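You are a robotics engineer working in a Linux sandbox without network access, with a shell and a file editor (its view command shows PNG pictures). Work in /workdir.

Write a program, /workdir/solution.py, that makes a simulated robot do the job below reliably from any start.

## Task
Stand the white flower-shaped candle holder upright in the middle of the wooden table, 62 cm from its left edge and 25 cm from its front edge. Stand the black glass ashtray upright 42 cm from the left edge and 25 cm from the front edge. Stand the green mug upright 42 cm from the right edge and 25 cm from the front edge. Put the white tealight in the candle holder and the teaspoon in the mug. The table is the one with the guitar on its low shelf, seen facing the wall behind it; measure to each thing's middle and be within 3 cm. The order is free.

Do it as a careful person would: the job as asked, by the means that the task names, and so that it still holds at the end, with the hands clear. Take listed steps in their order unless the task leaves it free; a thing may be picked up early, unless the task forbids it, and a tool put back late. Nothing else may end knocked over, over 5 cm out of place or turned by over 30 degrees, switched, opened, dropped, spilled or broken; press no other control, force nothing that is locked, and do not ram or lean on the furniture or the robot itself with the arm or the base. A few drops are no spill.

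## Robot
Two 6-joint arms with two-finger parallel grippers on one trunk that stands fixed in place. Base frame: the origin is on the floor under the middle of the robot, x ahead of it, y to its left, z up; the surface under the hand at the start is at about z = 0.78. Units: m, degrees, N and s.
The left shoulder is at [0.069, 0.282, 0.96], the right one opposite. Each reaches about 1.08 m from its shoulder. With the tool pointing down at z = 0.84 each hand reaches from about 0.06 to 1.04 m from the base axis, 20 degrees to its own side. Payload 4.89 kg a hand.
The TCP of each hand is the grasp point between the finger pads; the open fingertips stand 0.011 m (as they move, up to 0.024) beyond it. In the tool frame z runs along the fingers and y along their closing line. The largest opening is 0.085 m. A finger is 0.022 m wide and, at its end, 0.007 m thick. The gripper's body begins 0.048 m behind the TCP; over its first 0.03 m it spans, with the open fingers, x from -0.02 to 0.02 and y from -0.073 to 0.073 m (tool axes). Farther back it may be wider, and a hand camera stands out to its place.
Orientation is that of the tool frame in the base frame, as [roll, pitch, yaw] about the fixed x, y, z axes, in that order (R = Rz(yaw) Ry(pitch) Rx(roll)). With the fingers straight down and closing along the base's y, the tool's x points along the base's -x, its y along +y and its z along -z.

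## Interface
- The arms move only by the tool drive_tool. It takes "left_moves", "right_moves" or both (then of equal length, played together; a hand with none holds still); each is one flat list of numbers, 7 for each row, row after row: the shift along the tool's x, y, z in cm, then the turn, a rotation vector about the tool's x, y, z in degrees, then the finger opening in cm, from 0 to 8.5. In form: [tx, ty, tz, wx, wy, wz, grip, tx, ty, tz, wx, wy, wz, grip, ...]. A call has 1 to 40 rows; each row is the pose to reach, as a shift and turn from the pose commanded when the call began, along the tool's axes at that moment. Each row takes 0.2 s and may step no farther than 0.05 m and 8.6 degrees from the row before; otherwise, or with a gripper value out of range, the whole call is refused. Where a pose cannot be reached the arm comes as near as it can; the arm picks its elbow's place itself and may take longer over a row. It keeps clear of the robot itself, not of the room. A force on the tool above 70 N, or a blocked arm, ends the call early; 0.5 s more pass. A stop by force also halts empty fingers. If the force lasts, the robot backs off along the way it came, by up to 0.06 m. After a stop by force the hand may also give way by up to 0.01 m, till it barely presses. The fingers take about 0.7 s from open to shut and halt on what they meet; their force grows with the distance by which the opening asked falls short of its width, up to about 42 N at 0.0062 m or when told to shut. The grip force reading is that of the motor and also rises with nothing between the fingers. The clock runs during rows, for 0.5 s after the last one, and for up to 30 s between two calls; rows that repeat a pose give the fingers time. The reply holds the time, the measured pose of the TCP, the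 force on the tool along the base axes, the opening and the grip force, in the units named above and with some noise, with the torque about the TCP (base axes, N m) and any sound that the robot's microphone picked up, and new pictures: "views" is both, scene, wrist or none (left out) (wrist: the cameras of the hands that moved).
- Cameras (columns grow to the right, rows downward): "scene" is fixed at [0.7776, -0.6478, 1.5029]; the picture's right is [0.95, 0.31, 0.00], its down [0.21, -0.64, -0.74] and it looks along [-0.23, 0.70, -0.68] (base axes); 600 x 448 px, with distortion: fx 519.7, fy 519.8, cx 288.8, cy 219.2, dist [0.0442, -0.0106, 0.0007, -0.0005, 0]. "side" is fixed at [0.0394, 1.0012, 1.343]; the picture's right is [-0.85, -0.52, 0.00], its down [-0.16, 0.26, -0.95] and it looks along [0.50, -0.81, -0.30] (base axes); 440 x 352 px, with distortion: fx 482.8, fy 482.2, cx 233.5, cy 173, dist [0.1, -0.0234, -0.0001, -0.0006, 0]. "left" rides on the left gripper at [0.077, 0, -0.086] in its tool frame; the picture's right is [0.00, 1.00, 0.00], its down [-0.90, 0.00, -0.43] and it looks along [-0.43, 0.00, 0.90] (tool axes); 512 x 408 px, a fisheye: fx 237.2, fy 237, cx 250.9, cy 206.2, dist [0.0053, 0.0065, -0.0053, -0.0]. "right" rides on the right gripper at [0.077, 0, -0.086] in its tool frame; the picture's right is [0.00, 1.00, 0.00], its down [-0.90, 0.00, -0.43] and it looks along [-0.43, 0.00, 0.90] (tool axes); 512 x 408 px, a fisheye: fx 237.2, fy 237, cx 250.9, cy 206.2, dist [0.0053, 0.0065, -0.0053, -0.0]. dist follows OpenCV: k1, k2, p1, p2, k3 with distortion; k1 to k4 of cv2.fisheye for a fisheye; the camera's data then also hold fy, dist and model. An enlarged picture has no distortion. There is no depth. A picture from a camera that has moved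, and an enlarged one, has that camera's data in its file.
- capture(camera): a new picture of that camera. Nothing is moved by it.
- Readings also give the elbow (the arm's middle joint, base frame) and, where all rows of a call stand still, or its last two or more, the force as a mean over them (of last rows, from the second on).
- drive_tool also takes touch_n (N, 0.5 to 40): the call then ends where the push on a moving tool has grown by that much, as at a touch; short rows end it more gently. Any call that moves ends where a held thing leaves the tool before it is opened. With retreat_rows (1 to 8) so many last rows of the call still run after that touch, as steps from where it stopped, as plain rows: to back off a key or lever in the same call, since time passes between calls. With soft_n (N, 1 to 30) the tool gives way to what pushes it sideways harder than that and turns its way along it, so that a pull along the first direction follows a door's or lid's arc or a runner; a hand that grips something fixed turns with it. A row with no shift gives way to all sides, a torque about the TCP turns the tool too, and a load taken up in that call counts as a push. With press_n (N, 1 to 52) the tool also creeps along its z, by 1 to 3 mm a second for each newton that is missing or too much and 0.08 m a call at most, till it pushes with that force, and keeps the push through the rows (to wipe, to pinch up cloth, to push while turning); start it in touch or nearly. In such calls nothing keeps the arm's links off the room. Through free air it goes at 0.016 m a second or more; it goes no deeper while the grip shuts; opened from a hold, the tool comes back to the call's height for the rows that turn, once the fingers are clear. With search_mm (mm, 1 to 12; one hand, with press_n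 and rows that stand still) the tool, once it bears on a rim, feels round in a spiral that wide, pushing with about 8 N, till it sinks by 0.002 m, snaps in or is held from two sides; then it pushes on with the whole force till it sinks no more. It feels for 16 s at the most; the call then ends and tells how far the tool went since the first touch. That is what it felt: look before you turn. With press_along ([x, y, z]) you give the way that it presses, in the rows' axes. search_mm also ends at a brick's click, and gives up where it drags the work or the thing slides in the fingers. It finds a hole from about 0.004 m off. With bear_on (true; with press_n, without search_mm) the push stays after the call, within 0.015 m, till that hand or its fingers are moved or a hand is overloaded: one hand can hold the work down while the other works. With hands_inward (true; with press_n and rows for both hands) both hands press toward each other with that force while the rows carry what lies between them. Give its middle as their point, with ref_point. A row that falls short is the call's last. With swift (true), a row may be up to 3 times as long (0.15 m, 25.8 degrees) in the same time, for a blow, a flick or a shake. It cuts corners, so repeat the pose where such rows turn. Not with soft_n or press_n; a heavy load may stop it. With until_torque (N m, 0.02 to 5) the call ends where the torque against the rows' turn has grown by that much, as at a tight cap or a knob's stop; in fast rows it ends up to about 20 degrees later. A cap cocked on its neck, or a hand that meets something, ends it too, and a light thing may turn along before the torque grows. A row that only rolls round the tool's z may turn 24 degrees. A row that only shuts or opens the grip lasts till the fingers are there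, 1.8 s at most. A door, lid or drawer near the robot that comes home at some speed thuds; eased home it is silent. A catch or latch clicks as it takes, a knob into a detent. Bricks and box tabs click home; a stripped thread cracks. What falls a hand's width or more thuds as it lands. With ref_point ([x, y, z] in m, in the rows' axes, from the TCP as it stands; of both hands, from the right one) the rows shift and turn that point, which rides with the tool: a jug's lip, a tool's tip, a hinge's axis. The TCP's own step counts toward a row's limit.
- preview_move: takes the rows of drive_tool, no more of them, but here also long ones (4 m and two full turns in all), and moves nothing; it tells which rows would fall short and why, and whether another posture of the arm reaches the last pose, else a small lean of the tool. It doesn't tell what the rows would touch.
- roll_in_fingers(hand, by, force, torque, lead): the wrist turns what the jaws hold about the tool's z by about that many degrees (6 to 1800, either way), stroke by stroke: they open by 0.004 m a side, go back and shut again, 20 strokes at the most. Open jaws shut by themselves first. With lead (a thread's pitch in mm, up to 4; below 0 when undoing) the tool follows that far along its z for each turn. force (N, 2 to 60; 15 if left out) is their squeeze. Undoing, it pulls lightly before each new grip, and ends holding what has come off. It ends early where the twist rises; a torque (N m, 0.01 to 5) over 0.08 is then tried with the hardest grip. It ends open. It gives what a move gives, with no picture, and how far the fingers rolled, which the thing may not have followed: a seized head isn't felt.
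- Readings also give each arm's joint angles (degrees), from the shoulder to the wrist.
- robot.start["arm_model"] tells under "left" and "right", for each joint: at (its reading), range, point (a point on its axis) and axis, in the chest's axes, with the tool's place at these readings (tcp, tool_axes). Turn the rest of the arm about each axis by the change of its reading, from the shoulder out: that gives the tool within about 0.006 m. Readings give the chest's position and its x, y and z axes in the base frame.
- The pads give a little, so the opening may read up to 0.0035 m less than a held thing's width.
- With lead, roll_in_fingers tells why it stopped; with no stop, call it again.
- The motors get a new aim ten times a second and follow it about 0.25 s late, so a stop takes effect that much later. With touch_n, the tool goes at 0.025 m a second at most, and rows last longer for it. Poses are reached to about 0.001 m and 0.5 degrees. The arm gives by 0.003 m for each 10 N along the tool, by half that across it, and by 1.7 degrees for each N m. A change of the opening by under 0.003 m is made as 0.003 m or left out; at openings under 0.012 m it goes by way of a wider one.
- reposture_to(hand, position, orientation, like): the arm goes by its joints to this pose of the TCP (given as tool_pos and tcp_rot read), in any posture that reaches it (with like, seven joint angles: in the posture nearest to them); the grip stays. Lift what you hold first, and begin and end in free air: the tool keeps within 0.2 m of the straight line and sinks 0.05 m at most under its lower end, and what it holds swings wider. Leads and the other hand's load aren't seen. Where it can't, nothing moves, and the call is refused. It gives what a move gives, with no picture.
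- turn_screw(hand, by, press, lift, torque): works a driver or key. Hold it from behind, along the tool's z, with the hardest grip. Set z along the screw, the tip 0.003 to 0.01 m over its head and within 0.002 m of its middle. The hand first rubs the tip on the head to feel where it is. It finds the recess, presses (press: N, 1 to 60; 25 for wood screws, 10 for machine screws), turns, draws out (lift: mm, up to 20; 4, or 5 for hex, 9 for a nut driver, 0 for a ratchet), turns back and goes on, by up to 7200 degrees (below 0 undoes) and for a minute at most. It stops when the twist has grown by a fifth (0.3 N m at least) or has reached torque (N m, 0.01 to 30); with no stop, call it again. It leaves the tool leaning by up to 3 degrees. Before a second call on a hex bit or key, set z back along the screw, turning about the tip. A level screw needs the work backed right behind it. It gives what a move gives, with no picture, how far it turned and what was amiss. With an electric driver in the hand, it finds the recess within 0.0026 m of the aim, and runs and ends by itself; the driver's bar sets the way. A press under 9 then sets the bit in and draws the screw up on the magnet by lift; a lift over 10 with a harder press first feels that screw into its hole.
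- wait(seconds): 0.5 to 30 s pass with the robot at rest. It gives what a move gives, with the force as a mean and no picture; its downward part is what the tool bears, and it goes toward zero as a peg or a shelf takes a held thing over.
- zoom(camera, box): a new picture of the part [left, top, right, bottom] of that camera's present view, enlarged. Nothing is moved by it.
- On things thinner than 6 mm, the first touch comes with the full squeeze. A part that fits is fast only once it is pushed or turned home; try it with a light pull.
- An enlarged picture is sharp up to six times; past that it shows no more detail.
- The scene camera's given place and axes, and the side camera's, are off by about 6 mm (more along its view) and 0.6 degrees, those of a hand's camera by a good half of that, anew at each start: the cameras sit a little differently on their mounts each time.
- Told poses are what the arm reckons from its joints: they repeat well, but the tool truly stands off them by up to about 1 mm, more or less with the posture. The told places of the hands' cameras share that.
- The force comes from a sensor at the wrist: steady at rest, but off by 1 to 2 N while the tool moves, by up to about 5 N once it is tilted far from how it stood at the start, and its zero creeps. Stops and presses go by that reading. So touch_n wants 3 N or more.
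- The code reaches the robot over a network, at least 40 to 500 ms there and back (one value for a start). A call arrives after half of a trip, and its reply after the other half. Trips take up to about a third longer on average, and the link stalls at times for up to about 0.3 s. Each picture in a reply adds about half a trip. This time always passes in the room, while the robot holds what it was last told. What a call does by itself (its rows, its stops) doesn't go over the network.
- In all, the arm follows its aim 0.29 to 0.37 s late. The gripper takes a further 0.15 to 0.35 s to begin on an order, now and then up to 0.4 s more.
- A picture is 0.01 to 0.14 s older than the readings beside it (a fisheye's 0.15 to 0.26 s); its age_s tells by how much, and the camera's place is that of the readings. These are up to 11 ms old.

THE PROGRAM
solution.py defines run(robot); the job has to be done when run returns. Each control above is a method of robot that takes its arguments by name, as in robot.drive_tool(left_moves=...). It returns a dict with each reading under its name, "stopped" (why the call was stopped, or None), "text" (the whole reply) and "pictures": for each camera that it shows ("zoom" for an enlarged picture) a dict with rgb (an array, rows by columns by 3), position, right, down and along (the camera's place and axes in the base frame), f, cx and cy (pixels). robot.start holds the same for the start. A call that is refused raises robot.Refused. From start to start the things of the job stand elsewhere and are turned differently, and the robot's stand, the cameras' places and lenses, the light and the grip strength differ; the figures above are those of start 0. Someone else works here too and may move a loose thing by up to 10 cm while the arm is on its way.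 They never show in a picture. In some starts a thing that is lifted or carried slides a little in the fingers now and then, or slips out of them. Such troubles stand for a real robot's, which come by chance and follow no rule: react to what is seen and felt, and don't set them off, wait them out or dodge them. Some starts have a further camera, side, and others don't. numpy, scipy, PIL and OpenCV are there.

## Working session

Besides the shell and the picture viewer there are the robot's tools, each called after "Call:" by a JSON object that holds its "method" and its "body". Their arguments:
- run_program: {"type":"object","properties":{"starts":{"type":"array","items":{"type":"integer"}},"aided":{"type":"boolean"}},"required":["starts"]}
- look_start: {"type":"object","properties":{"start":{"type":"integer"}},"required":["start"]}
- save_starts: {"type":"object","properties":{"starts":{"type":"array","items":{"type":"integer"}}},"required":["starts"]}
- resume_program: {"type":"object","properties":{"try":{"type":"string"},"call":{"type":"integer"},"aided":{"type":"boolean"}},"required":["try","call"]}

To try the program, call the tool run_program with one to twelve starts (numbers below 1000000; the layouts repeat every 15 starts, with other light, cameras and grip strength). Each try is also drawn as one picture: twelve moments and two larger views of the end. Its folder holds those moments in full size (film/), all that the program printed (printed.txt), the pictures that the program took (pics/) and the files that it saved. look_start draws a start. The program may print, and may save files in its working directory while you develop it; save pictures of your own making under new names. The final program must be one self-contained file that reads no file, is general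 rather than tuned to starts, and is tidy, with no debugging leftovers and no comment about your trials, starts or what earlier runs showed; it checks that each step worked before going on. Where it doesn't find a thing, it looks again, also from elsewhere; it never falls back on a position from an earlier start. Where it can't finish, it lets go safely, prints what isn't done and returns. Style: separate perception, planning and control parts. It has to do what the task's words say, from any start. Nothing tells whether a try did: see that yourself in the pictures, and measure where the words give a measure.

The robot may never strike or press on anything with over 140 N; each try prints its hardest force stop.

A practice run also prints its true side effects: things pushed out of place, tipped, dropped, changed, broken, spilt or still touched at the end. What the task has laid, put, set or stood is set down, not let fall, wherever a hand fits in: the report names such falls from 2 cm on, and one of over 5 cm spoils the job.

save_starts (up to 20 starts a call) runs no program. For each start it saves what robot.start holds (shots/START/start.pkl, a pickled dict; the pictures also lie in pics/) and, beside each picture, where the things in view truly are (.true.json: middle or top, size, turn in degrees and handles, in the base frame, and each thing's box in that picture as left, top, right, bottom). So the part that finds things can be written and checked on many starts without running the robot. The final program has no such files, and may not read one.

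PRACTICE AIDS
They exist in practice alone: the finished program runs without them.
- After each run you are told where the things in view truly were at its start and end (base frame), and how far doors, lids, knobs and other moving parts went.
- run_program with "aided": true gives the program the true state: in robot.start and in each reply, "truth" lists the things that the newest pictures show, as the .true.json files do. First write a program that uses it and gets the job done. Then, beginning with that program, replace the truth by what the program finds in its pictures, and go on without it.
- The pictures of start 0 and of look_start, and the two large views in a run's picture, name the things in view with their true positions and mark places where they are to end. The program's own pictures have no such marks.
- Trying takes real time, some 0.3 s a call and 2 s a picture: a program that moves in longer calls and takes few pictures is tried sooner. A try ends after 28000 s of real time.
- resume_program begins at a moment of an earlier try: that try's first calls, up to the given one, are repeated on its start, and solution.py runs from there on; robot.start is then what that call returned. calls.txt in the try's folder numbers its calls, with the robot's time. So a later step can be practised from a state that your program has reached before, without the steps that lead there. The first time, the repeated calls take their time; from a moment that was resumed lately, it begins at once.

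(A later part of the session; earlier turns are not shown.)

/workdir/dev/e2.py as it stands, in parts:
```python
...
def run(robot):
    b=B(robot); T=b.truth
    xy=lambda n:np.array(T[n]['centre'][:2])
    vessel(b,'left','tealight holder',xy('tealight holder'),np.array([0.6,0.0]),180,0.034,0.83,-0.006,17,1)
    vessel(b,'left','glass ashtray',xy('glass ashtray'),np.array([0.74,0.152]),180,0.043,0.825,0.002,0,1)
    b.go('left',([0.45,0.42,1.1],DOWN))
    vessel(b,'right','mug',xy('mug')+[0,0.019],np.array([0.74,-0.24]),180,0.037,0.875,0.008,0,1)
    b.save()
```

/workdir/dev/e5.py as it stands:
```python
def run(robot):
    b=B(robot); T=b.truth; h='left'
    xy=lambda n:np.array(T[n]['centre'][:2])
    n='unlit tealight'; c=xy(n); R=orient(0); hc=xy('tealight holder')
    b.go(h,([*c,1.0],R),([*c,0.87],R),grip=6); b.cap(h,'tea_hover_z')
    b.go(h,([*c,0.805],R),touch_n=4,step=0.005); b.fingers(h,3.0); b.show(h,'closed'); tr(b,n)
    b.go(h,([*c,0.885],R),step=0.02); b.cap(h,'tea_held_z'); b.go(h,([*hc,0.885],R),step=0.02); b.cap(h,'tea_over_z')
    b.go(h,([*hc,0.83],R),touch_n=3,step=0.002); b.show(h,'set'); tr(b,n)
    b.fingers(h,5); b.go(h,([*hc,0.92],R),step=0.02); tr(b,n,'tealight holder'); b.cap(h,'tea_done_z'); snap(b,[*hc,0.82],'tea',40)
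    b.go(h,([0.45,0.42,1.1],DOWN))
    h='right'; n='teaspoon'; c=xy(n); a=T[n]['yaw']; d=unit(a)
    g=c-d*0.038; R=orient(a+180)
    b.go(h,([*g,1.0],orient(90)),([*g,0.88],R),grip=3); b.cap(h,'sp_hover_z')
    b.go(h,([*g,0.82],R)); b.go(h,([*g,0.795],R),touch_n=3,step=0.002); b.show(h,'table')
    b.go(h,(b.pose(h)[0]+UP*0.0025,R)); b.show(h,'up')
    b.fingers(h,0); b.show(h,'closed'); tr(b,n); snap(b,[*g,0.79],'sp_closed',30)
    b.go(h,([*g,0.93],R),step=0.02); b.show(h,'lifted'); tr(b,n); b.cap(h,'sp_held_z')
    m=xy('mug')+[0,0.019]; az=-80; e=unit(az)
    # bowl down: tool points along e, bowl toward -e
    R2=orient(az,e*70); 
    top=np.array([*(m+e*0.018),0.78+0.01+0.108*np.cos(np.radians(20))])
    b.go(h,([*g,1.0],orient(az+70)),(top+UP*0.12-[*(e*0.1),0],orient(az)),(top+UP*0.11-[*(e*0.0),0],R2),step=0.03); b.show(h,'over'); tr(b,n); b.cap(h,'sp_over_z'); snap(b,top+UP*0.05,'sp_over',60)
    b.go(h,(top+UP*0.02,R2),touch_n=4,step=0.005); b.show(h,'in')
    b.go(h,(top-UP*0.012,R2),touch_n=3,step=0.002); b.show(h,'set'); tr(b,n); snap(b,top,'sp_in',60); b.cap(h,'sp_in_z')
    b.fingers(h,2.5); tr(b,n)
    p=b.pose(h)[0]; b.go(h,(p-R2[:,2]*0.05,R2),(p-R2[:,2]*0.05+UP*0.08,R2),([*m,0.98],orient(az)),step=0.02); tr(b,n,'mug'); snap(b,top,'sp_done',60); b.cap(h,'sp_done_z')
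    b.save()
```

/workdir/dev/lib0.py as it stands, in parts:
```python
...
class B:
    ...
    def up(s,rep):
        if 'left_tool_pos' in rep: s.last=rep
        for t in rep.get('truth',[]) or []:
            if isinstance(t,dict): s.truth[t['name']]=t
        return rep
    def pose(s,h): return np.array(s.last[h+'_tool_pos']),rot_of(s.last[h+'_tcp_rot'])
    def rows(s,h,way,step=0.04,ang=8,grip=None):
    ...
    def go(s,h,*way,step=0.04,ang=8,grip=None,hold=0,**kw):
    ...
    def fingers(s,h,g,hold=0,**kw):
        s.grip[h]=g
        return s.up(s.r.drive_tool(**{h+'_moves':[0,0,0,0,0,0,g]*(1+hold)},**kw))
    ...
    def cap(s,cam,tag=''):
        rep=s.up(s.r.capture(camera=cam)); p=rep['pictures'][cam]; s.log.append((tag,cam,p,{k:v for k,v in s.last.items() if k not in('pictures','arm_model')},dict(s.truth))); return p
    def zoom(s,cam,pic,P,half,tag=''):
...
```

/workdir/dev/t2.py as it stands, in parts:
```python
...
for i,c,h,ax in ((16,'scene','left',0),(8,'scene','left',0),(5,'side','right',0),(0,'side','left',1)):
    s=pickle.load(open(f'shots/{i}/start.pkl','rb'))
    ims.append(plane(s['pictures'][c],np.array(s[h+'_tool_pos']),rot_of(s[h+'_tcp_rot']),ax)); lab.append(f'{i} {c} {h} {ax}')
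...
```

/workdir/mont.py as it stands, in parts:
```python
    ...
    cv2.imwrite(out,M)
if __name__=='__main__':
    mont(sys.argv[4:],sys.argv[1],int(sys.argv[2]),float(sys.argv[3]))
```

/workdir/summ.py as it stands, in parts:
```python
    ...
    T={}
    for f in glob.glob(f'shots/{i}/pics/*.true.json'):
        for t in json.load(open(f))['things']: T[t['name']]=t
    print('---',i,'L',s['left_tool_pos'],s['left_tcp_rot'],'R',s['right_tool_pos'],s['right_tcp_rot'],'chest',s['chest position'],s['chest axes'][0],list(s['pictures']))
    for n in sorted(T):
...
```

View /workdir/v/a.png

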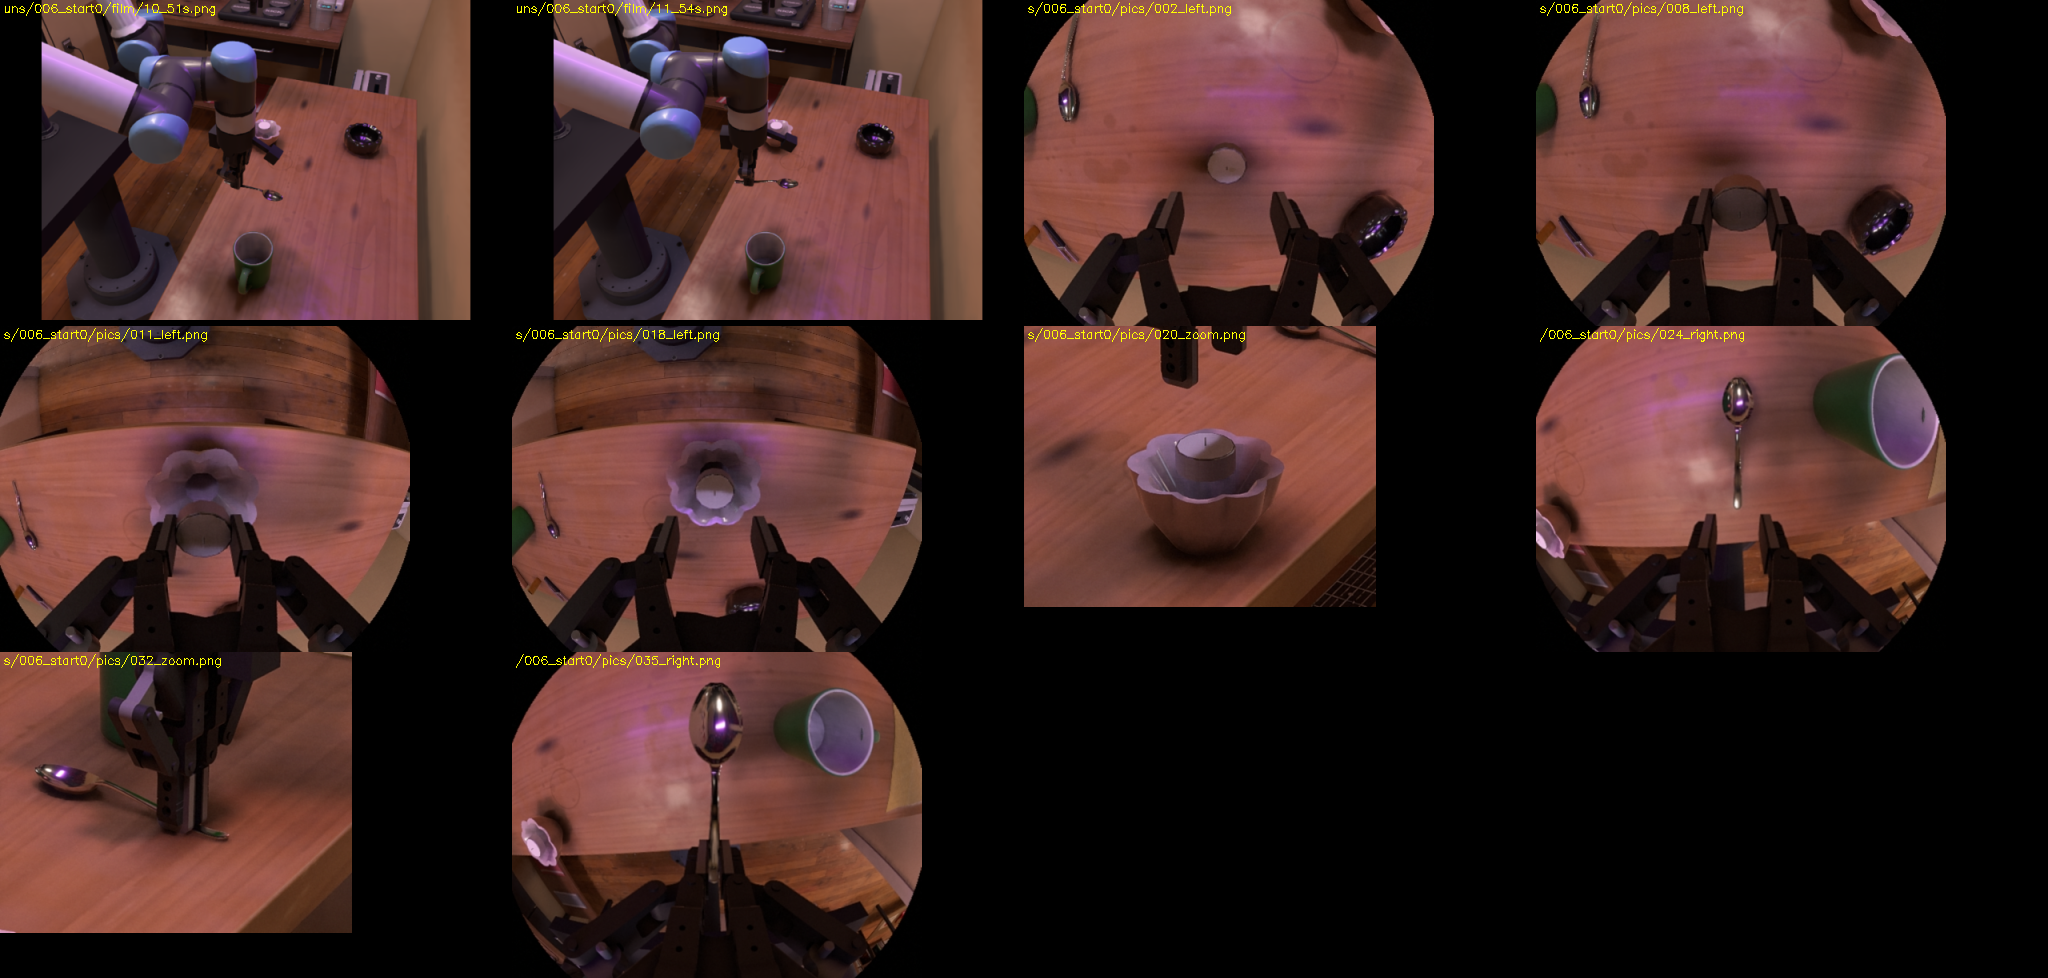

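```bash
cd /workdir; mkdir -p src; cat > src/a_head.py <<'E'
"""Lay out the guitar table: candle holder, ashtray and mug on their marks,
the tealight in the holder and the teaspoon in the mug.

The program works in rounds: look over the table with both hand cameras, choose
one move, carry it out, and look again, until the pictures show the job done.

Units are metres, degrees and newtons, in the robot's base frame.  A hand pose
is the vector [x, y, z, yaw, lean_x, lean_y]: the hand points straight down,
is turned by yaw about the vertical, and is then tipped so that its fingers
point toward (lean_x, lean_y) by as many degrees as that vector is long.
"""
from dataclasses import dataclass, field, replace

import cv2
import numpy as np
from scipy import ndimage
from scipy.spatial.transform import Rotation

# ============================================================================
# The job and its things
# ============================================================================

HOLDER, ASHTRAY, MUG = "candle holder", "ashtray", "mug"
TEALIGHT, SPOON = "tealight", "teaspoon"
SIDES = ("left", "right")

# Where each vessel belongs: (side edge, distance from it, distance from the front edge).
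MARKS = {HOLDER: ("left", 0.62, 0.25), ASHTRAY: ("left", 0.42, 0.25), MUG: ("right", 0.42, 0.25)}
VESSEL_OF = {TEALIGHT: HOLDER, SPOON: MUG}
ORDER = (HOLDER, ASHTRAY, MUG, TEALIGHT, SPOON)
GOOD_ENOUGH = 0.014         # a vessel this near its mark is left alone
TOLERANCE = 0.03            # what the job allows

TABLE_Z = 0.78
RADIUS = {HOLDER: 0.050, ASHTRAY: 0.050, MUG: 0.039, TEALIGHT: 0.019, SPOON: 0.070}
HEIGHT = {HOLDER: 0.050, ASHTRAY: 0.045, MUG: 0.095, TEALIGHT: 0.015, SPOON: 0.014}
MUG_HANDLE_REACH = 0.077    # from the mug's axis to the end of its handle
MUG_FLOOR = 0.007
SPOON_GRIP = 0.038          # from the spoon's middle back to where it is taken

UP = np.array([0.0, 0.0, 1.0])


class Setback(Exception):
    """A step did not go as planned; the table has to be looked at anew."""


def unit(angle):
    """Horizontal unit vector(s) at an angle."""
    angle = np.radians(angle)
    return np.stack([np.cos(angle), np.sin(angle)], axis=-1)


def bearing(vector):
    vector = np.asarray(vector)
    return np.degrees(np.arctan2(vector[..., 1], vector[..., 0]))


def wrap(angle):
    return (angle + 180.0) % 360.0 - 180.0


def length(vector):
    return np.linalg.norm(vector, axis=-1)


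def turned(points, angle):
    """Plane points turned about the origin."""
    points, (cos, sin) = np.asarray(points), np.moveaxis(unit(angle), -1, 0)
    return np.stack([cos * points[..., 0] - sin * points[..., 1],
                     sin * points[..., 0] + cos * points[..., 1]], axis=-1)


def at_height(points, z):
    points = np.asarray(points, float)
    return np.concatenate([points, np.broadcast_to(z, points.shape[:-1])[..., None]], axis=-1)


@dataclass
class Thing:
    name: str
    xy: np.ndarray
    heading: float = 0.0    # the way the mug's handle or the spoon's bowl points
    inside: bool = False    # it lies in its vessel


@dataclass
class Table:
    """The table top.  Its own axes run away from the front edge and to the left."""
    yaw: float
    front: float
    back: float
    right: float
    left: float

    def to_base(self, points):
        return turned(points, self.yaw)

    def to_own(self, points):
        return turned(points, -self.yaw)

    def margin(self, points):
        """How far inside the edges the points lie."""
        depth, across = np.moveaxis(self.to_own(points), -1, 0)
        return np.minimum(np.minimum(depth - self.front, self.back - depth),
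                          np.minimum(across - self.right, self.left - across))

    def mark(self, name):
        edge, sideways, depth = MARKS[name]
        across = self.left - sideways if edge == "left" else self.right + sideways
        return self.to_base([self.front + depth, across])

    def grid(self, spacing, margin):
        depth = np.arange(self.front + margin, self.back - margin, spacing)
        across = np.arange(self.right + margin, self.left - margin, spacing)
        return self.to_base(np.stack(np.meshgrid(depth, across), axis=-1).reshape(-1, 2))


@dataclass
class World:
    table: Table
    things: dict = field(default_factory=dict)
    clutter: np.ndarray = field(default_factory=lambda: np.zeros((0, 4)))   # x, y, top, radius


E
cat > src/c_plan.py <<'E'
# ============================================================================
# Planning
# ============================================================================

CARRY_HEIGHT = 0.025        # between a carried thing and the table
HOVER_HEIGHT = 0.14         # of the grasp point over the table, for a close look
TRAVEL_HEIGHT = 0.22
LEAST_GAP = 0.006           # between the robot and anything it is not to touch
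EASY_GAP = 0.03
FULL_OPENING = 0.085
POINTING_DOWN = np.diag([-1.0, 1.0, -1.0])


def lean_rotation(lean):
    lean = np.asarray(lean, float)
    axis = np.stack([lean[..., 1], -lean[..., 0], np.zeros(lean.shape[:-1])], axis=-1)
    matrix = Rotation.from_rotvec(axis.reshape(-1, 3), degrees=True).as_matrix()
    return matrix.reshape(*lean.shape[:-1], 3, 3)


def tool_axes(poses):
    """Rotation matrices of hand poses."""
    poses = np.asarray(poses, float)
    yaw = Rotation.from_euler("z", poses[..., 3].reshape(-1, 1), degrees=True).as_matrix()
    return lean_rotation(poses[..., 4:]) @ yaw.reshape(*poses.shape[:-1], 3, 3) @ POINTING_DOWN


def shifted(poses, offset):
    return np.asarray(poses, float) + np.concatenate([offset, np.zeros_like(offset)], axis=-1)


def raised_to(pose, height):
    """The pose lifted to at least a height over the table."""
    return shifted(pose, UP * max(0.0, TABLE_Z + height - pose[2]))


def placed(grip, foot, turn=0.0):
    """Hand pose(s) for a grip on a thing that stands at foot, turned about its axis."""
    grip, foot, turn = np.asarray(grip, float), np.asarray(foot, float), np.asarray(turn, float)
    position = foot + at_height(turned(grip[..., :2], turn), grip[..., 2])
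    yaw = np.broadcast_to(grip[..., 3] + turn, position.shape[:-1])
    lean = np.broadcast_to(turned(grip[..., 4:], turn), (*position.shape[:-1], 2))
    return np.concatenate([position, yaw[..., None], lean], axis=-1)


def in_steps(poses, step=0.02, turn=5.0):
    """The straight path through the poses, without the first, in even steps."""
    path = []
    for start, end in zip(poses[:-1], poses[1:]):
        change = np.asarray(end) - start
        angle = abs(change[3]) + length(change[4:])
        count = max(1, int(np.ceil(max(length(change[:3]) / step, angle / turn) - 1e-6)))
        path.extend(start + change * (i / count) for i in range(1, count + 1))
    return np.array(path)


def fingertip_reach(opening):
    """How far the fingertips stand beyond the grasp point."""
    return np.interp(opening, [0.0, 0.03, 0.05, 0.07, 0.085], [0.024, 0.023, 0.021, 0.0165, 0.011])


def hand_balls(opening):
    """Balls (x, y, z, radius in the tool frame) that cover the hand; the fingers come first."""
    half = opening / 2
    finger = [(half + 0.003, fingertip_reach(opening) - 0.011, 0.011), (half + 0.006, -0.010, 0.013),
              (0.6 * half + 0.025, -0.040, 0.020), (0.045, -0.070, 0.023)]
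    balls = [(0.0, sign * y, z, radius) for y, z, radius in finger for sign in (-1, 1)]
    balls += [(0.0, 0.0, -0.075, 0.030), (0.081, 0.0, -0.098, 0.024), (-0.045, 0.0, -0.100, 0.024)]
    balls += [(0.0, 0.0, z, 0.043) for z in (-0.115, -0.16, -0.20, -0.245, -0.29)]
    return np.array(balls)


FINGER_BALLS = 4


class Arm:
    """Where one arm can put its hand, and where its links are then."""

    LEAST_BEND, MOST_BEND = 16.0, 152.0     # of the elbow
    LEAST_WRIST_ANGLE = 25.0                # between the tool and the elbow's axis
    MOST_ROLL = 166.0
    LINK_RADIUS = 0.045

    def __init__(self, side, start):
        model = start["arm_model"][side]
        points, axes = np.array(model["point"]), np.array(model["axis"])

        def apart(a, b, axis):
            return length(np.cross(a - b, axis))

        self.side = side
        self.shoulder = start["chest position"] + np.array(start["chest axes"]).T @ points[0]
        self.upper = apart(points[3], points[1], axes[1])
        self.fore = apart(points[4], points[3], axes[1])
        self.offset = (points[5] - points[0]) @ axes[1]
        self.wrist = apart(points[6], points[5], axes[6])
        self.tool = apart(np.array(model["tcp"]), points[5], axes[5])
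        self.rest = np.array([self.shoulder[0] + 0.36, 0.95 * self.shoulder[1], TABLE_Z + 0.38, 0, 0, 0])

    def span(self, bend):
        cos = np.cos(np.radians(bend))
        return np.sqrt(self.upper ** 2 + self.fore ** 2 + 2 * self.upper * self.fore * cos)

    def posture(self, poses):
        """The joints' places and the critical angles for hand poses."""
        poses = np.asarray(poses, float)
        along = tool_axes(poses)[..., 2]
        centre = poses[..., :3] - self.tool * along
        outward = centre[..., :2] - self.shoulder[:2]
        pan = bearing(outward) - np.degrees(np.arcsin(np.clip(self.offset / length(outward), -1, 1)))
        radial, elbow_axis = at_height(unit(pan), 0.0), at_height(unit(pan + 90), 0.0)
        wrist_axis = np.cross(along, elbow_axis)
        wrist_sine = length(wrist_axis)
        wrist_axis = wrist_axis / wrist_sine[..., None]
        knuckle = centre - self.wrist * wrist_axis
        forearm_end = knuckle - self.offset * elbow_axis
        upright_axis = np.einsum("...ji,...j->...i", lean_rotation(poses[..., 4:]), wrist_axis)
        roll = poses[..., 3] - pan - wrap(bearing(upright_axis) - pan)
        return dict(centre=centre, knuckle=knuckle, forearm_end=forearm_end, radial=radial,
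                    elbow_axis=elbow_axis, wrist_axis=wrist_axis, wrist_sine=wrist_sine, roll=roll,
                    span=length(forearm_end - self.shoulder))

    def spare_reach(self, poses):
        """How much farther the arm could stretch; negative where a pose is out of its range."""
        posture = self.posture(poses)
        in_range = ((posture["span"] > self.span(self.MOST_BEND))
                    & (posture["wrist_sine"] > np.sin(np.radians(self.LEAST_WRIST_ANGLE)))
                    & (np.abs(posture["roll"]) < self.MOST_ROLL))
        return np.where(in_range, self.span(self.LEAST_BEND) - posture["span"], -1.0)

    def unwound(self, poses):
        """The same poses with the yaw counted as the wrist's last joint does."""
        poses = np.array(poses, float)
        roll = self.posture(poses)["roll"]
        poses[..., 3] += wrap(roll) - roll
        return poses

    def pose_of(self, position, axes):
        along = axes[:, 2]
        lean = along[:2] / np.sinc(np.arccos(np.clip(-along[2], -1, 1)) / np.pi) * 180 / np.pi
        upright = lean_rotation(lean).T @ axes @ POINTING_DOWN
        return self.unwound([*position, bearing(upright[:2, 0]), *lean])

    def drawn_in(self, poses):
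        """The poses, each moved toward the shoulder until the arm reaches it."""
        poses = np.array(poses, float)
        for _ in range(4):
            posture = self.posture(poses)
            excess = np.maximum(posture["span"] - self.span(self.LEAST_BEND) + 0.001, 0.0)
            poses[..., :3] -= 1.05 * excess[..., None] * posture["radial"]
        return poses

    def body(self, poses, opening, load=()):
        """Upright posts (x, y, underside, radius) that cover the hand, the forearm and a load."""
        poses, posture = np.asarray(poses, float), self.posture(poses)
        end, knuckle, span = posture["forearm_end"], posture["knuckle"], posture["span"][..., None]
        line = (end - self.shoulder) / span
        near = (span ** 2 + self.upper ** 2 - self.fore ** 2) / (2 * span)
        elbow = (self.shoulder + near * line + np.sqrt(np.maximum(self.upper ** 2 - near ** 2, 0))
                 * np.cross(line, posture["elbow_axis"]))
        links = [knuckle + share * posture["wrist_axis"] * self.wrist for share in (-0.6, 0.0, 0.5)]
        links += [knuckle + share * (end - knuckle) for share in (0.5, 1.0, 1.3)]
        links += [end + share * (elbow - end) for share in (0.15, 0.3, 0.45, 0.6)]
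        balls = np.vstack([hand_balls(opening), *load])
        hand = poses[..., None, :3] + np.einsum("...ij,kj->...ki", tool_axes(poses), balls[:, :3])
        centres = np.concatenate([hand, np.stack(links, axis=-2)], axis=-2)
        radii = np.concatenate([balls[:, 3], np.full(len(links), self.LINK_RADIUS)])
        return at_height(centres - radii[:, None] * UP, radii)


def posts_of(thing, world):
    """Upright posts (x, y, top, radius) that cover a thing."""
    top, way = TABLE_Z + HEIGHT[thing.name], unit(thing.heading)
    if thing.name == SPOON and thing.inside:
        return [(*(thing.xy - way * out), TABLE_Z + 0.13, 0.012) for out in (0.025, 0.045, 0.06)]
    if thing.name == SPOON:
        shape = [(-0.06, 0.01), (-0.04, 0.01), (-0.02, 0.01), (0.0, 0.01), (0.02, 0.01), (0.048, 0.022)]
        return [(*(thing.xy + way * out), top, radius) for out, radius in shape]
    if thing.inside:
        top += HEIGHT[VESSEL_OF[thing.name]]
    posts = [(*thing.xy, top, RADIUS[thing.name])]
    if thing.name == MUG:
        posts += [(*(thing.xy + way * out), top, 0.012) for out in (0.048, MUG_HANDLE_REACH - 0.012)]
    return posts


class Surroundings:
    """What a working arm has to keep off: things, clutter, table, walls and the resting hand."""

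    def __init__(self, world, resting_arm, without=()):
        self.table, self.clutter = world.table, world.clutter
        posts = [post for thing in world.things.values() if thing.name not in without
                 for post in posts_of(thing, world)]
        self.posts = np.array(posts + [(*resting_arm.rest[:2], 2.0, 0.09)])

    @staticmethod
    def spacing(body, posts):
        """Sideways and upward room between each part of a body and each post."""
        body = body[..., None, :]
        sideways = np.hypot(body[..., 0] - posts[:, 0], body[..., 1] - posts[:, 1])
        return sideways - body[..., 3] - posts[:, 3], body[..., 2] - posts[:, 2]

    def gap_to(self, body, posts):
        return np.maximum(*self.spacing(body, posts)).min(axis=(-1, -2), initial=1.0)

    def wall_gap(self, body):
        """Walls stand behind the table and beyond its right end."""
        depth, across = np.moveaxis(self.table.to_own(body[..., :2]), -1, 0)
        room = np.minimum(self.table.back - depth, across - self.table.right)
        return (room - body[..., 3]).min(axis=-1)

    def gap(self, body):
        return np.minimum(self.gap_to(body, self.posts), self.wall_gap(body))

    def crowding(self, body):
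        """A cost that grows as the body nears things or clutter, endless where it would touch."""
        gap, clutter_gap = self.gap(body), self.gap_to(body, self.clutter)
        cost = np.maximum(1 - gap / EASY_GAP, 0) ** 2 * 3 + np.clip(1 - clutter_gap / 0.015, 0, 2) * 2
        return np.where(gap < LEAST_GAP, np.inf, cost)

    def lift_needed(self, body, room):
        """How far the body has to rise to pass over what is near it."""
        sideways, upward = self.spacing(body, np.vstack([self.posts, self.clutter]))
        return np.where(sideways < room, 0.018 - upward, 0.0).max(axis=(-1, -2), initial=0.0)


@dataclass
class Grips:
    """The ways to take one thing: hand poses counted from the middle of its underside."""
    poses: np.ndarray
    costs: np.ndarray
    opening: float          # of the fingers on the way in and out
    width: tuple            # the range of the opening when they hold it
    run_up: float           # length of the last straight stretch along the fingers


def wall_grips(thing, radius, depth, width):
    """One finger inside the vessel and one outside."""
    poses, costs = [], []
    for way in np.arange(0, 360, 15.0):
        if thing.name == MUG and abs(wrap(way - thing.heading)) < 55:
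            continue
        for side in (-90, 90):
            for slant in (0, -20, 20):
                lean = slant * unit(way + 90)
                position = at_height(radius * unit(way) - np.radians(lean) * 0.010,
                                     HEIGHT[thing.name] - depth)
                poses.append([*position, way + side, *lean])
                costs.append(abs(slant) / 10)
    return Grips(np.array(poses), np.array(costs), 0.036, width, 0.05)


def holder_grips():
    """The holder's rim is wider than the hand opens, so it is taken aslant by its narrower body."""
    poses = [[*(-0.006 * unit(way)), 0.027, way + 180, *(57 * unit(way))] for way in np.arange(0, 360, 7.5)]
    return Grips(np.array(poses), np.zeros(len(poses)), FULL_OPENING, (0.069, 0.081), 0.075)


def fingertip_pose(spot, yaw, lean, width, room):
    """The pose in which fingers shut on a width end over a spot, with some room under them."""
    axes = tool_axes([0, 0, 0, yaw, *lean])
    corner = 0.011 * abs(axes[2, 0]) + (width / 2 + 0.007) * abs(axes[2, 1])
    return [*(at_height(spot, room + corner) - axes[:, 2] * fingertip_reach(width)), yaw, *lean]


def tealight_grips():
    options = [(yaw, slant) for yaw in np.arange(0, 360, 15.0) for slant in (0, -12, 12, -24, 24)]
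    poses = [fingertip_pose([0, 0], yaw, slant * unit(yaw), 0.038, 0.003) for yaw, slant in options]
    costs = [abs(slant) / 8 for _, slant in options]
    return Grips(np.array(poses), np.array(costs), 0.060, (0.033, 0.042), 0.05)


def spoon_grips(thing):
    """Across the handle, with the bowl on the camera's side of the hand."""
    options = [(0, 0)] + [(slant, way) for slant in (10, 20) for way in range(0, 360, 30)]
    spot = -SPOON_GRIP * unit(thing.heading)
    poses = [fingertip_pose(spot, thing.heading + 180, slant * unit(way), 0.008, 0.0012)
             for slant, way in options]
    costs = [slant / 5 * (1 + abs(unit(way - thing.heading)[1])) for slant, way in options]
    return Grips(np.array(poses), np.array(costs), 0.028, (0.003, 0.013), 0.05)


def grips_for(thing):
    if thing.name == MUG:
        return wall_grips(thing, 0.037, 0.008, (0.002, 0.011))
    if thing.name == ASHTRAY:
        return wall_grips(thing, 0.043, 0.002, (0.008, 0.020))
    if thing.name == HOLDER:
        return holder_grips()
    return tealight_grips() if thing.name == TEALIGHT else spoon_grips(thing)


def backed_off(poses, distance):
    """The poses drawn back along the fingers."""
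    return shifted(poses, -distance * tool_axes(poses)[..., 2])


def hover_over(arm, poses, run_up):
    """Where the hand takes a close look before it goes in."""
    poses = backed_off(poses, run_up)
    poses[..., 2] = np.maximum(poses[..., 2] + 0.02, TABLE_Z + HOVER_HEIGHT)
    return arm.drawn_in(poses)


def access_cost(arm, poses, grips, around):
    """The cost of getting the hand to poses and away again; endless where it cannot."""
    near, hover = backed_off(poses, grips.run_up), hover_over(arm, poses, grips.run_up)
    stages = np.stack([poses, shifted(poses, UP * CARRY_HEIGHT), near, (near + hover) / 2, hover])
    spare = arm.spare_reach(stages)
    roll = np.abs(arm.posture(poses)["roll"])
    cost = around.crowding(arm.body(stages, grips.opening)).max(axis=0)
    cost = cost + np.maximum(1 - spare[:3].min(axis=0) / 0.04, 0) + (roll / 170) ** 6
    return np.where(spare.min(axis=0) < 0, np.inf, cost)


@dataclass
class Move:
    """Take a thing with one arm and bring it to a spot on the table or into its vessel."""
    thing: Thing
    arm: Arm
    grips: Grips
    grip: np.ndarray        # the chosen hand pose, counted from the thing
    target: np.ndarray
    turn: float             # by which the thing is turned on the way
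    into: str = None
    cost: float = 0.0

    @property
    def pick_pose(self):
        return placed(self.grip, at_height(self.thing.xy, TABLE_Z))


@dataclass
class SpoonHold:
    """Where the spoon's tip is in the tool frame, and the way from its handle to its tip."""
    tip: np.ndarray
    way: np.ndarray

    @classmethod
    def of(cls, move):
        axes, way = tool_axes(move.grip), at_height(unit(move.thing.heading), 0.0)
        tip = axes.T @ (way * RADIUS[SPOON] + UP * 0.009 - move.grip[:3]) * [1, 0, 1]
        way = axes.T @ way * [1, 0, 1]
        return cls(tip, way / length(way))

    def balls(self):
        shape = [(0.022, 0.018), (0.05, 0.012), (0.075, 0.012), (0.13, 0.012)]
        return [(*(self.tip - self.way * back), radius) for back, radius in shape]

    def pose(self, tip, yaw, steepness):
        """The hand pose that puts the tip at a point, the spoon pointing down at a steepness."""
        slant = steepness - np.degrees(np.arctan2(self.way[2], self.way[0]))
        pose = np.array([0, 0, 0, yaw, *(slant * unit(yaw))])
        return shifted(pose, tip - tool_axes(pose) @ self.tip)


def spoon_dip(hold, mug_xy, yaw):
    """Hand poses with the spoon over the mug, just inside it, and leaning on its floor."""
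    way, rim = unit(yaw), TABLE_Z + HEIGHT[MUG]
    return np.array([hold.pose(at_height(mug_xy, rim + 0.02), yaw, 72),
                     hold.pose(at_height(mug_xy - 0.004 * way, rim - 0.035), yaw, 72),
                     hold.pose(at_height(mug_xy - 0.017 * way, TABLE_Z + MUG_FLOOR), yaw, 70)])


class Planner:
    def __init__(self, arms):
        self.arms = arms

    def other(self, arm):
        return self.arms["right" if arm.side == "left" else "left"]

    def surroundings(self, world, arm, without=()):
        return Surroundings(world, self.other(arm), without)

    # ---- what is still to do ------------------------------------------------

    @staticmethod
    def middle(thing):
        """A mug is measured halfway between its axis and the middle of its outline with the handle."""
        beyond = (MUG_HANDLE_REACH - RADIUS[MUG]) / 4 if thing.name == MUG else 0.0
        return thing.xy + beyond * unit(thing.heading)

    def miss(self, world, name):
        return length(self.middle(world.things[name]) - world.table.mark(name))

    def is_done(self, world, name, allowance=GOOD_ENOUGH):
        if name not in world.things:
            return False
        return world.things[name].inside if name in VESSEL_OF else self.miss(world, name) < allowance

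    def next_move(self, world, put_off=()):
        """The next move toward the goal, or None.  Things that were put off come last."""
        waiting = [name for name in ORDER if name in world.things and not self.is_done(world, name)]
        waiting.sort(key=lambda name: name in put_off)
        ready = [name for name in waiting if name in MARKS or self.is_done(world, VESSEL_OF[name])]
        for name in ready:
            move = self.final_move(world, name)
            if move:
                return move
        for name in ready:
            move = self.helping_move(world, name, waiting)
            if move:
                return move
        return None

    def final_move(self, world, name):
        if name in VESSEL_OF:
            return self.best_move(world, name, world.things[VESSEL_OF[name]].xy, VESSEL_OF[name])
        return self.best_move(world, name, world.table.mark(name))

    def helping_move(self, world, name, waiting):
        """Set a thing aside that is in the way, or bring this one to where it can be handled."""
        for other in [other for other in waiting if other != name]:
            cleared = replace(world, things={k: v for k, v in world.things.items() if k != other})
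            if VESSEL_OF.get(name) != other and self.final_move(cleared, name):
                move = self.parking_move(world, other, name)
                if move:
                    return move
        return self.parking_move(world, name, name)

    def parking_move(self, world, name, for_name):
        """Bring a thing to the nearest free spot with which for_name can be finished."""
        thing, table = world.things[name], world.table
        if not self.pick_options(world, thing):
            return None
        spots = table.grid(0.05, RADIUS[name] + 0.04)
        for vessel in MARKS:
            if vessel != name:
                spots = spots[length(spots - table.mark(vessel)) > RADIUS[name] + 0.075]
        for spot in spots[np.argsort(length(spots - thing.xy))][:80]:
            move = self.best_move(world, name, spot)
            if move and move.cost < 6:
                parked = Thing(name, move.target, thing.heading + move.turn)
                if self.final_move(replace(world, things={**world.things, name: parked}), for_name):
                    return move
        return None

    # ---- one move -------------------------------------------------------------

    @staticmethod
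    def with_contents(world, name):
        return [name] + [k for k, v in world.things.items() if v.inside and VESSEL_OF[k] == name == HOLDER]

    def pick_options(self, world, thing):
        """The ways in which the thing can be taken where it stands, the cheapest first."""
        grips, foot, options = grips_for(thing), at_height(thing.xy, TABLE_Z), []
        for arm in self.arms.values():
            poses = arm.unwound(placed(grips.poses, foot))
            around = self.surroundings(world, arm, self.with_contents(world, thing.name))
            costs = access_cost(arm, poses, grips, around) + grips.costs
            options += [Move(thing, arm, grips, shifted(pose, -foot), thing.xy, 0.0, cost=cost)
                        for pose, cost in zip(poses, costs) if np.isfinite(cost)]
        return sorted(options, key=lambda move: move.cost)

    def best_move(self, world, name, target, into=None):
        moves = []
        for pick in self.pick_options(world, world.things[name]):
            if moves and pick.cost >= moves[0].cost:
                break
            moves = sorted(moves + self.place_options(world, pick, target, into), key=lambda m: m.cost)
        return next((move for move in moves[:12] if self.carry_path(world, move) is not None), None)

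    def place_options(self, world, pick, target, into):
        """The pick completed by each turn with which the thing can be put at the target."""
        thing, arm = pick.thing, pick.arm
        turns = np.arange(-300, 301, 15.0) if into == MUG else np.arange(-120, 121, 15.0)
        targets = np.tile(target, (len(turns), 1))
        if into == MUG:
            costs = np.array([self.dip_cost(world, pick, pick.grip[3] + turn) for turn in turns])
        else:
            around = self.surroundings(world, arm, self.with_contents(world, thing.name) + [into])
            ends = [replace(thing, xy=target, heading=thing.heading + turn) for turn in turns]
            targets = np.array([2 * target - self.middle(end) for end in ends])
            feet = at_height(targets, TABLE_Z + (HEIGHT[into] if into else 0.0))
            costs = access_cost(arm, placed(pick.grip, feet, turns), pick.grips, around)
            if not into:
                costs = costs + around.crowding(self.load_posts(world, thing, feet, turns))
        costs = costs + pick.cost + np.abs(turns) / 150
        return [replace(pick, target=end, turn=turn, into=into, cost=cost)
                for end, turn, cost in zip(targets, turns, costs) if np.isfinite(cost)]

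    def dip_cost(self, world, pick, yaw):
        arm = pick.arm
        poses = spoon_dip(SpoonHold.of(pick), world.things[MUG].xy, yaw)
        poses = np.vstack([poses, backed_off(poses[-1], 0.05)])
        if arm.spare_reach(poses).min() < 0:
            return np.inf
        body = arm.body(poses, pick.grips.opening)
        around = self.surroundings(world, arm, [SPOON, MUG])
        handle = np.array(posts_of(world.things[MUG], world)[1:])
        if around.gap_to(body, handle).min() < LEAST_GAP:
            return np.inf
        return around.crowding(body).max() + 2 * (1 - arm.posture(poses[0])["wrist_sine"])

    @staticmethod
    def load_posts(world, thing, feet, turns):
        """Posts (x, y, underside, radius) that cover a thing with its foot at several places."""
        posts = np.array(posts_of(replace(thing, xy=np.zeros(2)), world))
        xy = feet[:, None, :2] + turned(posts[None, :, :2], turns[:, None])
        return at_height(at_height(xy, feet[:, None, 2]), posts[:, 3])

    # ---- paths ----------------------------------------------------------------

    def carry_path(self, world, move):
        """Hand poses that take the thing low over the table, round obstacles, to above its target."""
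        start, end = move.thing.xy, move.target
        if move.into == MUG:
            end = self.spoon_stop(world, move)
        vias = np.vstack([(start + end) / 2, world.table.grid(0.05, 0.05)])
        lengths = length(vias - start) + length(vias - end)
        best_cost, best_path = np.inf, None
        for index in np.argsort(lengths)[:150]:
            if lengths[index] >= best_cost:
                break
            path, strain = self.path_over(world, move, [start, vias[index], end])
            if lengths[index] + strain < best_cost:
                best_cost, best_path = lengths[index] + strain, path
        return best_path

    @staticmethod
    def spoon_stop(world, move):
        """Where the spoon, still level, waits in front of the mug."""
        yaw = move.grip[3] + move.turn
        return world.things[MUG].xy - 0.125 * unit(yaw)

    def path_over(self, world, move, corners):
        """The carry through corner points, and a cost for how high it has to go."""
        arm, thing = move.arm, move.thing
        legs = np.concatenate([[0.0], np.cumsum(length(np.diff(corners, axis=0)))]) + [0, 1e-6, 2e-6]
        count = int(np.ceil(max(legs[-1] / 0.012, abs(move.turn) / 3.5, 2)))
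        shares = np.linspace(0, 1, count + 1)
        xy = np.stack([np.interp(shares * legs[-1], legs, axis) for axis in np.transpose(corners)], -1)
        feet, turns = at_height(xy, TABLE_Z + CARRY_HEIGHT), shares * move.turn
        poses = placed(move.grip, feet, turns)
        body = np.concatenate([arm.body(poses, move.grips.width[1]),
                               self.load_posts(world, thing, feet, turns)], axis=-2)
        around = self.surroundings(world, arm, self.with_contents(world, thing.name))
        from_ends = np.minimum(shares, 1 - shares) * legs[-1]
        room = np.minimum(LEAST_GAP + from_ends / 4, 0.02)[:, None, None]
        needed = around.lift_needed(body, room)
        ramps = needed - 0.012 * np.maximum(np.abs(np.arange(count + 1)[:, None] - np.arange(count + 1)) - 1, 0)
        lift = ramps.max(axis=1)
        poses[:, 2] += lift
        if lift.max() > 0.12 or arm.spare_reach(poses).min() < 0 or around.wall_gap(body).min() < 0:
            return None, np.inf
        return poses, 4 * lift.max() + 60 * lift.mean() * legs[-1]

    @staticmethod
    def travel_path(arm, start, end):
        """An empty hand's way from one pose to another, well above everything on the table."""
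        corners = [start, raised_to(start, TRAVEL_HEIGHT), raised_to(end, TRAVEL_HEIGHT), end]
        corners = [corners[0]] + [b for a, b in zip(corners, corners[1:]) if length(b - a) > 1e-6]
        return arm.drawn_in(in_steps(corners, 0.04, 7.5)) if len(corners) > 1 else np.array([end])

    @staticmethod
    def lookout(table, arm, station=(0.09, 0.27)):
        """The pose from which an arm's camera looks over its half of the table."""
        depth, sideways = station
        across = (table.left + table.right) / 2 + (sideways if arm.side == "left" else -sideways)
        xy = table.to_base([table.front + depth, across])
        return arm.drawn_in([*xy, TABLE_Z + 0.40, table.yaw, *(12 * unit(table.yaw))])


E
cat > dev/tplan.py <<'E'
import pickle,json,glob,sys,time
exec(open('src/a_head.py').read()+open('src/c_plan.py').read())
NAMES={'tealight holder':HOLDER,'glass ashtray':ASHTRAY,'mug':MUG,'unlit tealight':TEALIGHT,'teaspoon':SPOON}
def world_of(i):
    T={}
    for f in glob.glob(f'shots/{i}/pics/*.true.json'):
        for t in json.load(open(f))['things']: T[t['name']]=t
    c=T['guitar table']['top']; w=World(Table(0,c[0]-0.25,c[0]+0.25,c[1]-0.622,c[1]+0.622))
    for k,n in NAMES.items():
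        xy=np.array(T[k]['centre'][:2]); 
        if n==MUG: xy=xy-0.019*unit(T[k]['yaw'])
        w.things[n]=Thing(n,xy,T[k]['yaw'])
    w.clutter=np.array([[c[0]+0.176,c[1]-0.25,0.845,0.05],[c[0]+0.16,c[1]-0.33,0.845,0.015]])
    return w
def simulate(P,w,verbose=True):
    out=[]
    for k in range(10):
        t=time.time(); m=P.next_move(w)
        if m is None: break
        path=P.carry_path(w,m)
        out.append(f"{m.thing.name[:6]}:{m.arm.side[0]} c{m.cost:.1f} yaw{m.grip[3]:.0f} ln{length(m.grip[4:]):.0f} t{m.turn:.0f} h{(path[:,2].max()-m.pick_pose[2])*100:.1f} {time.time()-t:.1f}s")
        w.things[m.thing.name]=Thing(m.thing.name,m.target,m.thing.heading+m.turn,bool(m.into))
    return all(P.is_done(w,n) for n in ORDER),out
if __name__=='__main__':
  for i in range(15):
    s=pickle.load(open(f'shots/{i}/start.pkl','rb'))
    arms={k:Arm(k,s) for k in SIDES}; P=Planner(arms)
    if i==0:
        for k,a in arms.items():
            p=a.pose_of(s[k+'_tool_pos'],Rotation.from_euler('xyz',s[k+'_tcp_rot'],degrees=True).as_matrix()); po=a.posture(p)
            print(vars(a),p,po['roll'],po['span'],a.span(s[k+'_joint angles'][3]),s[k+'_joint angles'])
    ok,out=simulate(P,world_of(i)); print(i,ok,' | '.join(out))
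E
python3 dev/tplan.py
```

```text
{'side': 'left', 'shoulder': array([0.060184, 0.419988, 0.96    ]), 'upper': np.float64(0.42496857861555676), 'fore': np.float64(0.39192172315474444), 'offset': np.float64(-0.13397942), 'wrist': np.float64(0.09998406749722677), 'tool': np.float64(0.2420321369073752), 'rest': array([0.420184 , 0.3989886, 1.16     , 0.       , 0.       , 0.       ])} [ 6.60800000e-01  3.26400000e-01  1.09040000e+00  3.46399562e-15
  8.59299058e-31 -7.01670930e-15] -3.8765237721055428 0.6178076378695645 0.6178283644092438 [-3.9, 14.0, 0.0, 81.8, 95.9, 90.0, -3.9]
{'side': 'right', 'shoulder': array([ 0.060016, -0.420012,  0.96    ]), 'upper': np.float64(0.4249941538182333), 'fore': np.float64(0.3920416366964414), 'offset': np.float64(0.13397382), 'wrist': np.float64(0.10005909658202196), 'tool': np.float64(0.24200982064281298), 'rest': array([ 0.420016 , -0.3990114,  1.16     ,  0.       ,  0.       ,
        0.       ])} [ 5.14800000e-01 -2.21600000e-01  1.17810000e+00 -8.79918937e-15
 -1.00000000e-01  7.02895933e-15] -7.898730954874679 0.5956641177738017 0.5955333154382749 [7.9, -1.6, 0.0, 86.5, 84.8, 90.0, 7.9]
0 True candle:r c0.6 yaw-60 ln57 t0 h2.5 0.2s | ashtra:l c0.0 yaw-0 ln0 t0 h2.5 0.0s | mug:r c0.0 yaw-0 ln0 t0 h2.5 0.0s | tealig:l c0.3 yaw-75 ln0 t0 h6.8 0.1s | teaspo:r c1.7 yaw173 ln0 t-165 h2.5 0.0s
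1 True candle:r c0.2 yaw143 ln57 t-15 h2.5 0.1s | ashtra:l c0.0 yaw-15 ln0 t0 h2.5 0.0s | mug:r c0.0 yaw0 ln0 t0 h2.5 0.0s | tealig:r c1.0 yaw60 ln0 t0 h6.8 0.2s | teaspo:l c1.6 yaw-175 ln0 t165 h2.5 0.0s
2 True candle:l c0.0 yaw60 ln57 t0 h2.5 0.0s | ashtra:l c0.0 yaw-0 ln0 t0 h2.5 0.0s | mug:r c0.0 yaw15 ln0 t0 h2.5 0.0s | tealig:l c0.0 yaw-15 ln0 t0 h6.8 0.3s | teaspo:r c0.1 yaw-20 ln0 t15 h2.5 0.1s
3 True candle:r c2.6 yaw-105 ln57 t30 h7.1 0.4s | ashtra:l c0.0 yaw0 ln0 t0 h2.5 0.1s | mug:r c0.0 yaw15 ln0 t0 h2.5 0.0s | tealig:r c0.3 yaw105 ln0 t0 h6.8 0.2s | teaspo:r c0.2 yaw-39 ln0 t30 h2.5 0.0s
4 True candle:r c2.3 yaw172 ln57 t-45 h3.3 0.1s | ashtra:l c0.0 yaw0 ln0 t0 h2.5 0.0s | mug:r c0.0 yaw-0 ln0 t0 h2.5 0.0s | tealig:r c1.2 yaw60 ln0 t0 h6.8 0.2s | teaspo:r c0.8 yaw88 ln0 t-75 h2.5 0.0s
5 False candle:r c0.9 yaw-90 ln57 t0 h3.2 0.1s | ashtra:l c0.0 yaw0 ln0 t0 h2.5 0.0s | mug:r c0.0 yaw-60 ln0 t0 h2.5 0.1s | tealig:l c0.9 yaw-15 ln0 t0 h6.8 0.3s
6 True candle:r c0.1 yaw-75 ln57 t0 h2.5 0.1s | ashtra:l c0.0 yaw-0 ln0 t0 h2.5 0.0s | mug:r c0.0 yaw-0 ln0 t0 h2.5 0.0s | tealig:r c0.2 yaw15 ln0 t0 h6.8 0.2s | teaspo:r c0.6 yaw94 ln0 t-90 h2.5 0.0s
7 True candle:l c1.8 yaw158 ln57 t-75 h2.5 0.0s | ashtra:l c0.0 yaw0 ln0 t0 h2.5 0.0s | mug:r c0.0 yaw-0 ln0 t0 h2.5 0.0s | tealig:l c0.0 yaw-15 ln0 t0 h6.8 0.3s | teaspo:r c1.4 yaw169 ln0 t-165 h2.5 0.1s
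8 True candle:l c0.2 yaw112 ln57 t-15 h2.5 0.0s | ashtra:l c0.0 yaw0 ln0 t0 h2.5 0.0s | mug:r c0.0 yaw15 ln0 t0 h2.5 0.0s | tealig:l c0.7 yaw0 ln0 t0 h6.8 0.3s | teaspo:r c0.5 yaw89 ln0 t-75 h2.5 0.0s
9 False candle:l c0.9 yaw52 ln57 t15 h2.5 0.1s | ashtra:l c0.0 yaw0 ln0 t0 h2.5 0.0s | mug:r c0.0 yaw15 ln0 t0 h2.5 0.1s | tealig:r c1.8 yaw0 ln0 t0 h6.8 0.1s
10 False candle:l c0.0 yaw75 ln57 t0 h2.5 0.0s | ashtra:l c0.0 yaw0 ln0 t0 h2.5 0.0s | mug:r c0.0 yaw15 ln0 t0 h3.2 0.1s | tealig:r c0.4 yaw30 ln0 t0 h6.8 0.4s
11 True candle:l c0.0 yaw60 ln57 t0 h2.5 0.0s | ashtra:l c0.0 yaw0 ln0 t0 h2.5 0.0s | mug:r c0.0 yaw15 ln0 t0 h2.5 0.0s | tealig:r c1.5 yaw60 ln0 t0 h6.8 0.2s | teaspo:r c1.6 yaw175 ln0 t-165 h2.5 0.1s
12 True candle:l c0.1 yaw90 ln57 t0 h2.5 0.0s | ashtra:l c0.0 yaw-0 ln0 t0 h2.5 0.0s | mug:r c0.0 yaw0 ln0 t0 h2.5 0.0s | tealig:r c0.2 yaw15 ln0 t0 h6.8 0.3s | teaspo:r c1.7 yaw89 ln0 t-75 h2.5 0.1s
13 True candle:l c0.0 yaw68 ln57 t0 h2.5 0.1s | ashtra:l c0.0 yaw-0 ln0 t0 h2.5 0.0s | mug:r c0.0 yaw30 ln0 t0 h2.5 0.0s | tealig:r c0.0 yaw15 ln0 t0 h6.8 0.2s | teaspo:r c0.4 yaw69 ln0 t-60 h2.5 0.0s
14 True ashtra:l c0.0 yaw15 ln0 t0 h2.5 0.2s | mug:r c0.0 yaw-0 ln0 t0 h2.5 0.1s | teaspo:r c0.8 yaw9 ln0 t0 h2.5 0.2s | candle:l c0.2 yaw-142 ln57 t0 h2.5 0.1s | tealig:l c1.0 yaw-60 ln0 t0 h6.8 0.3s
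```

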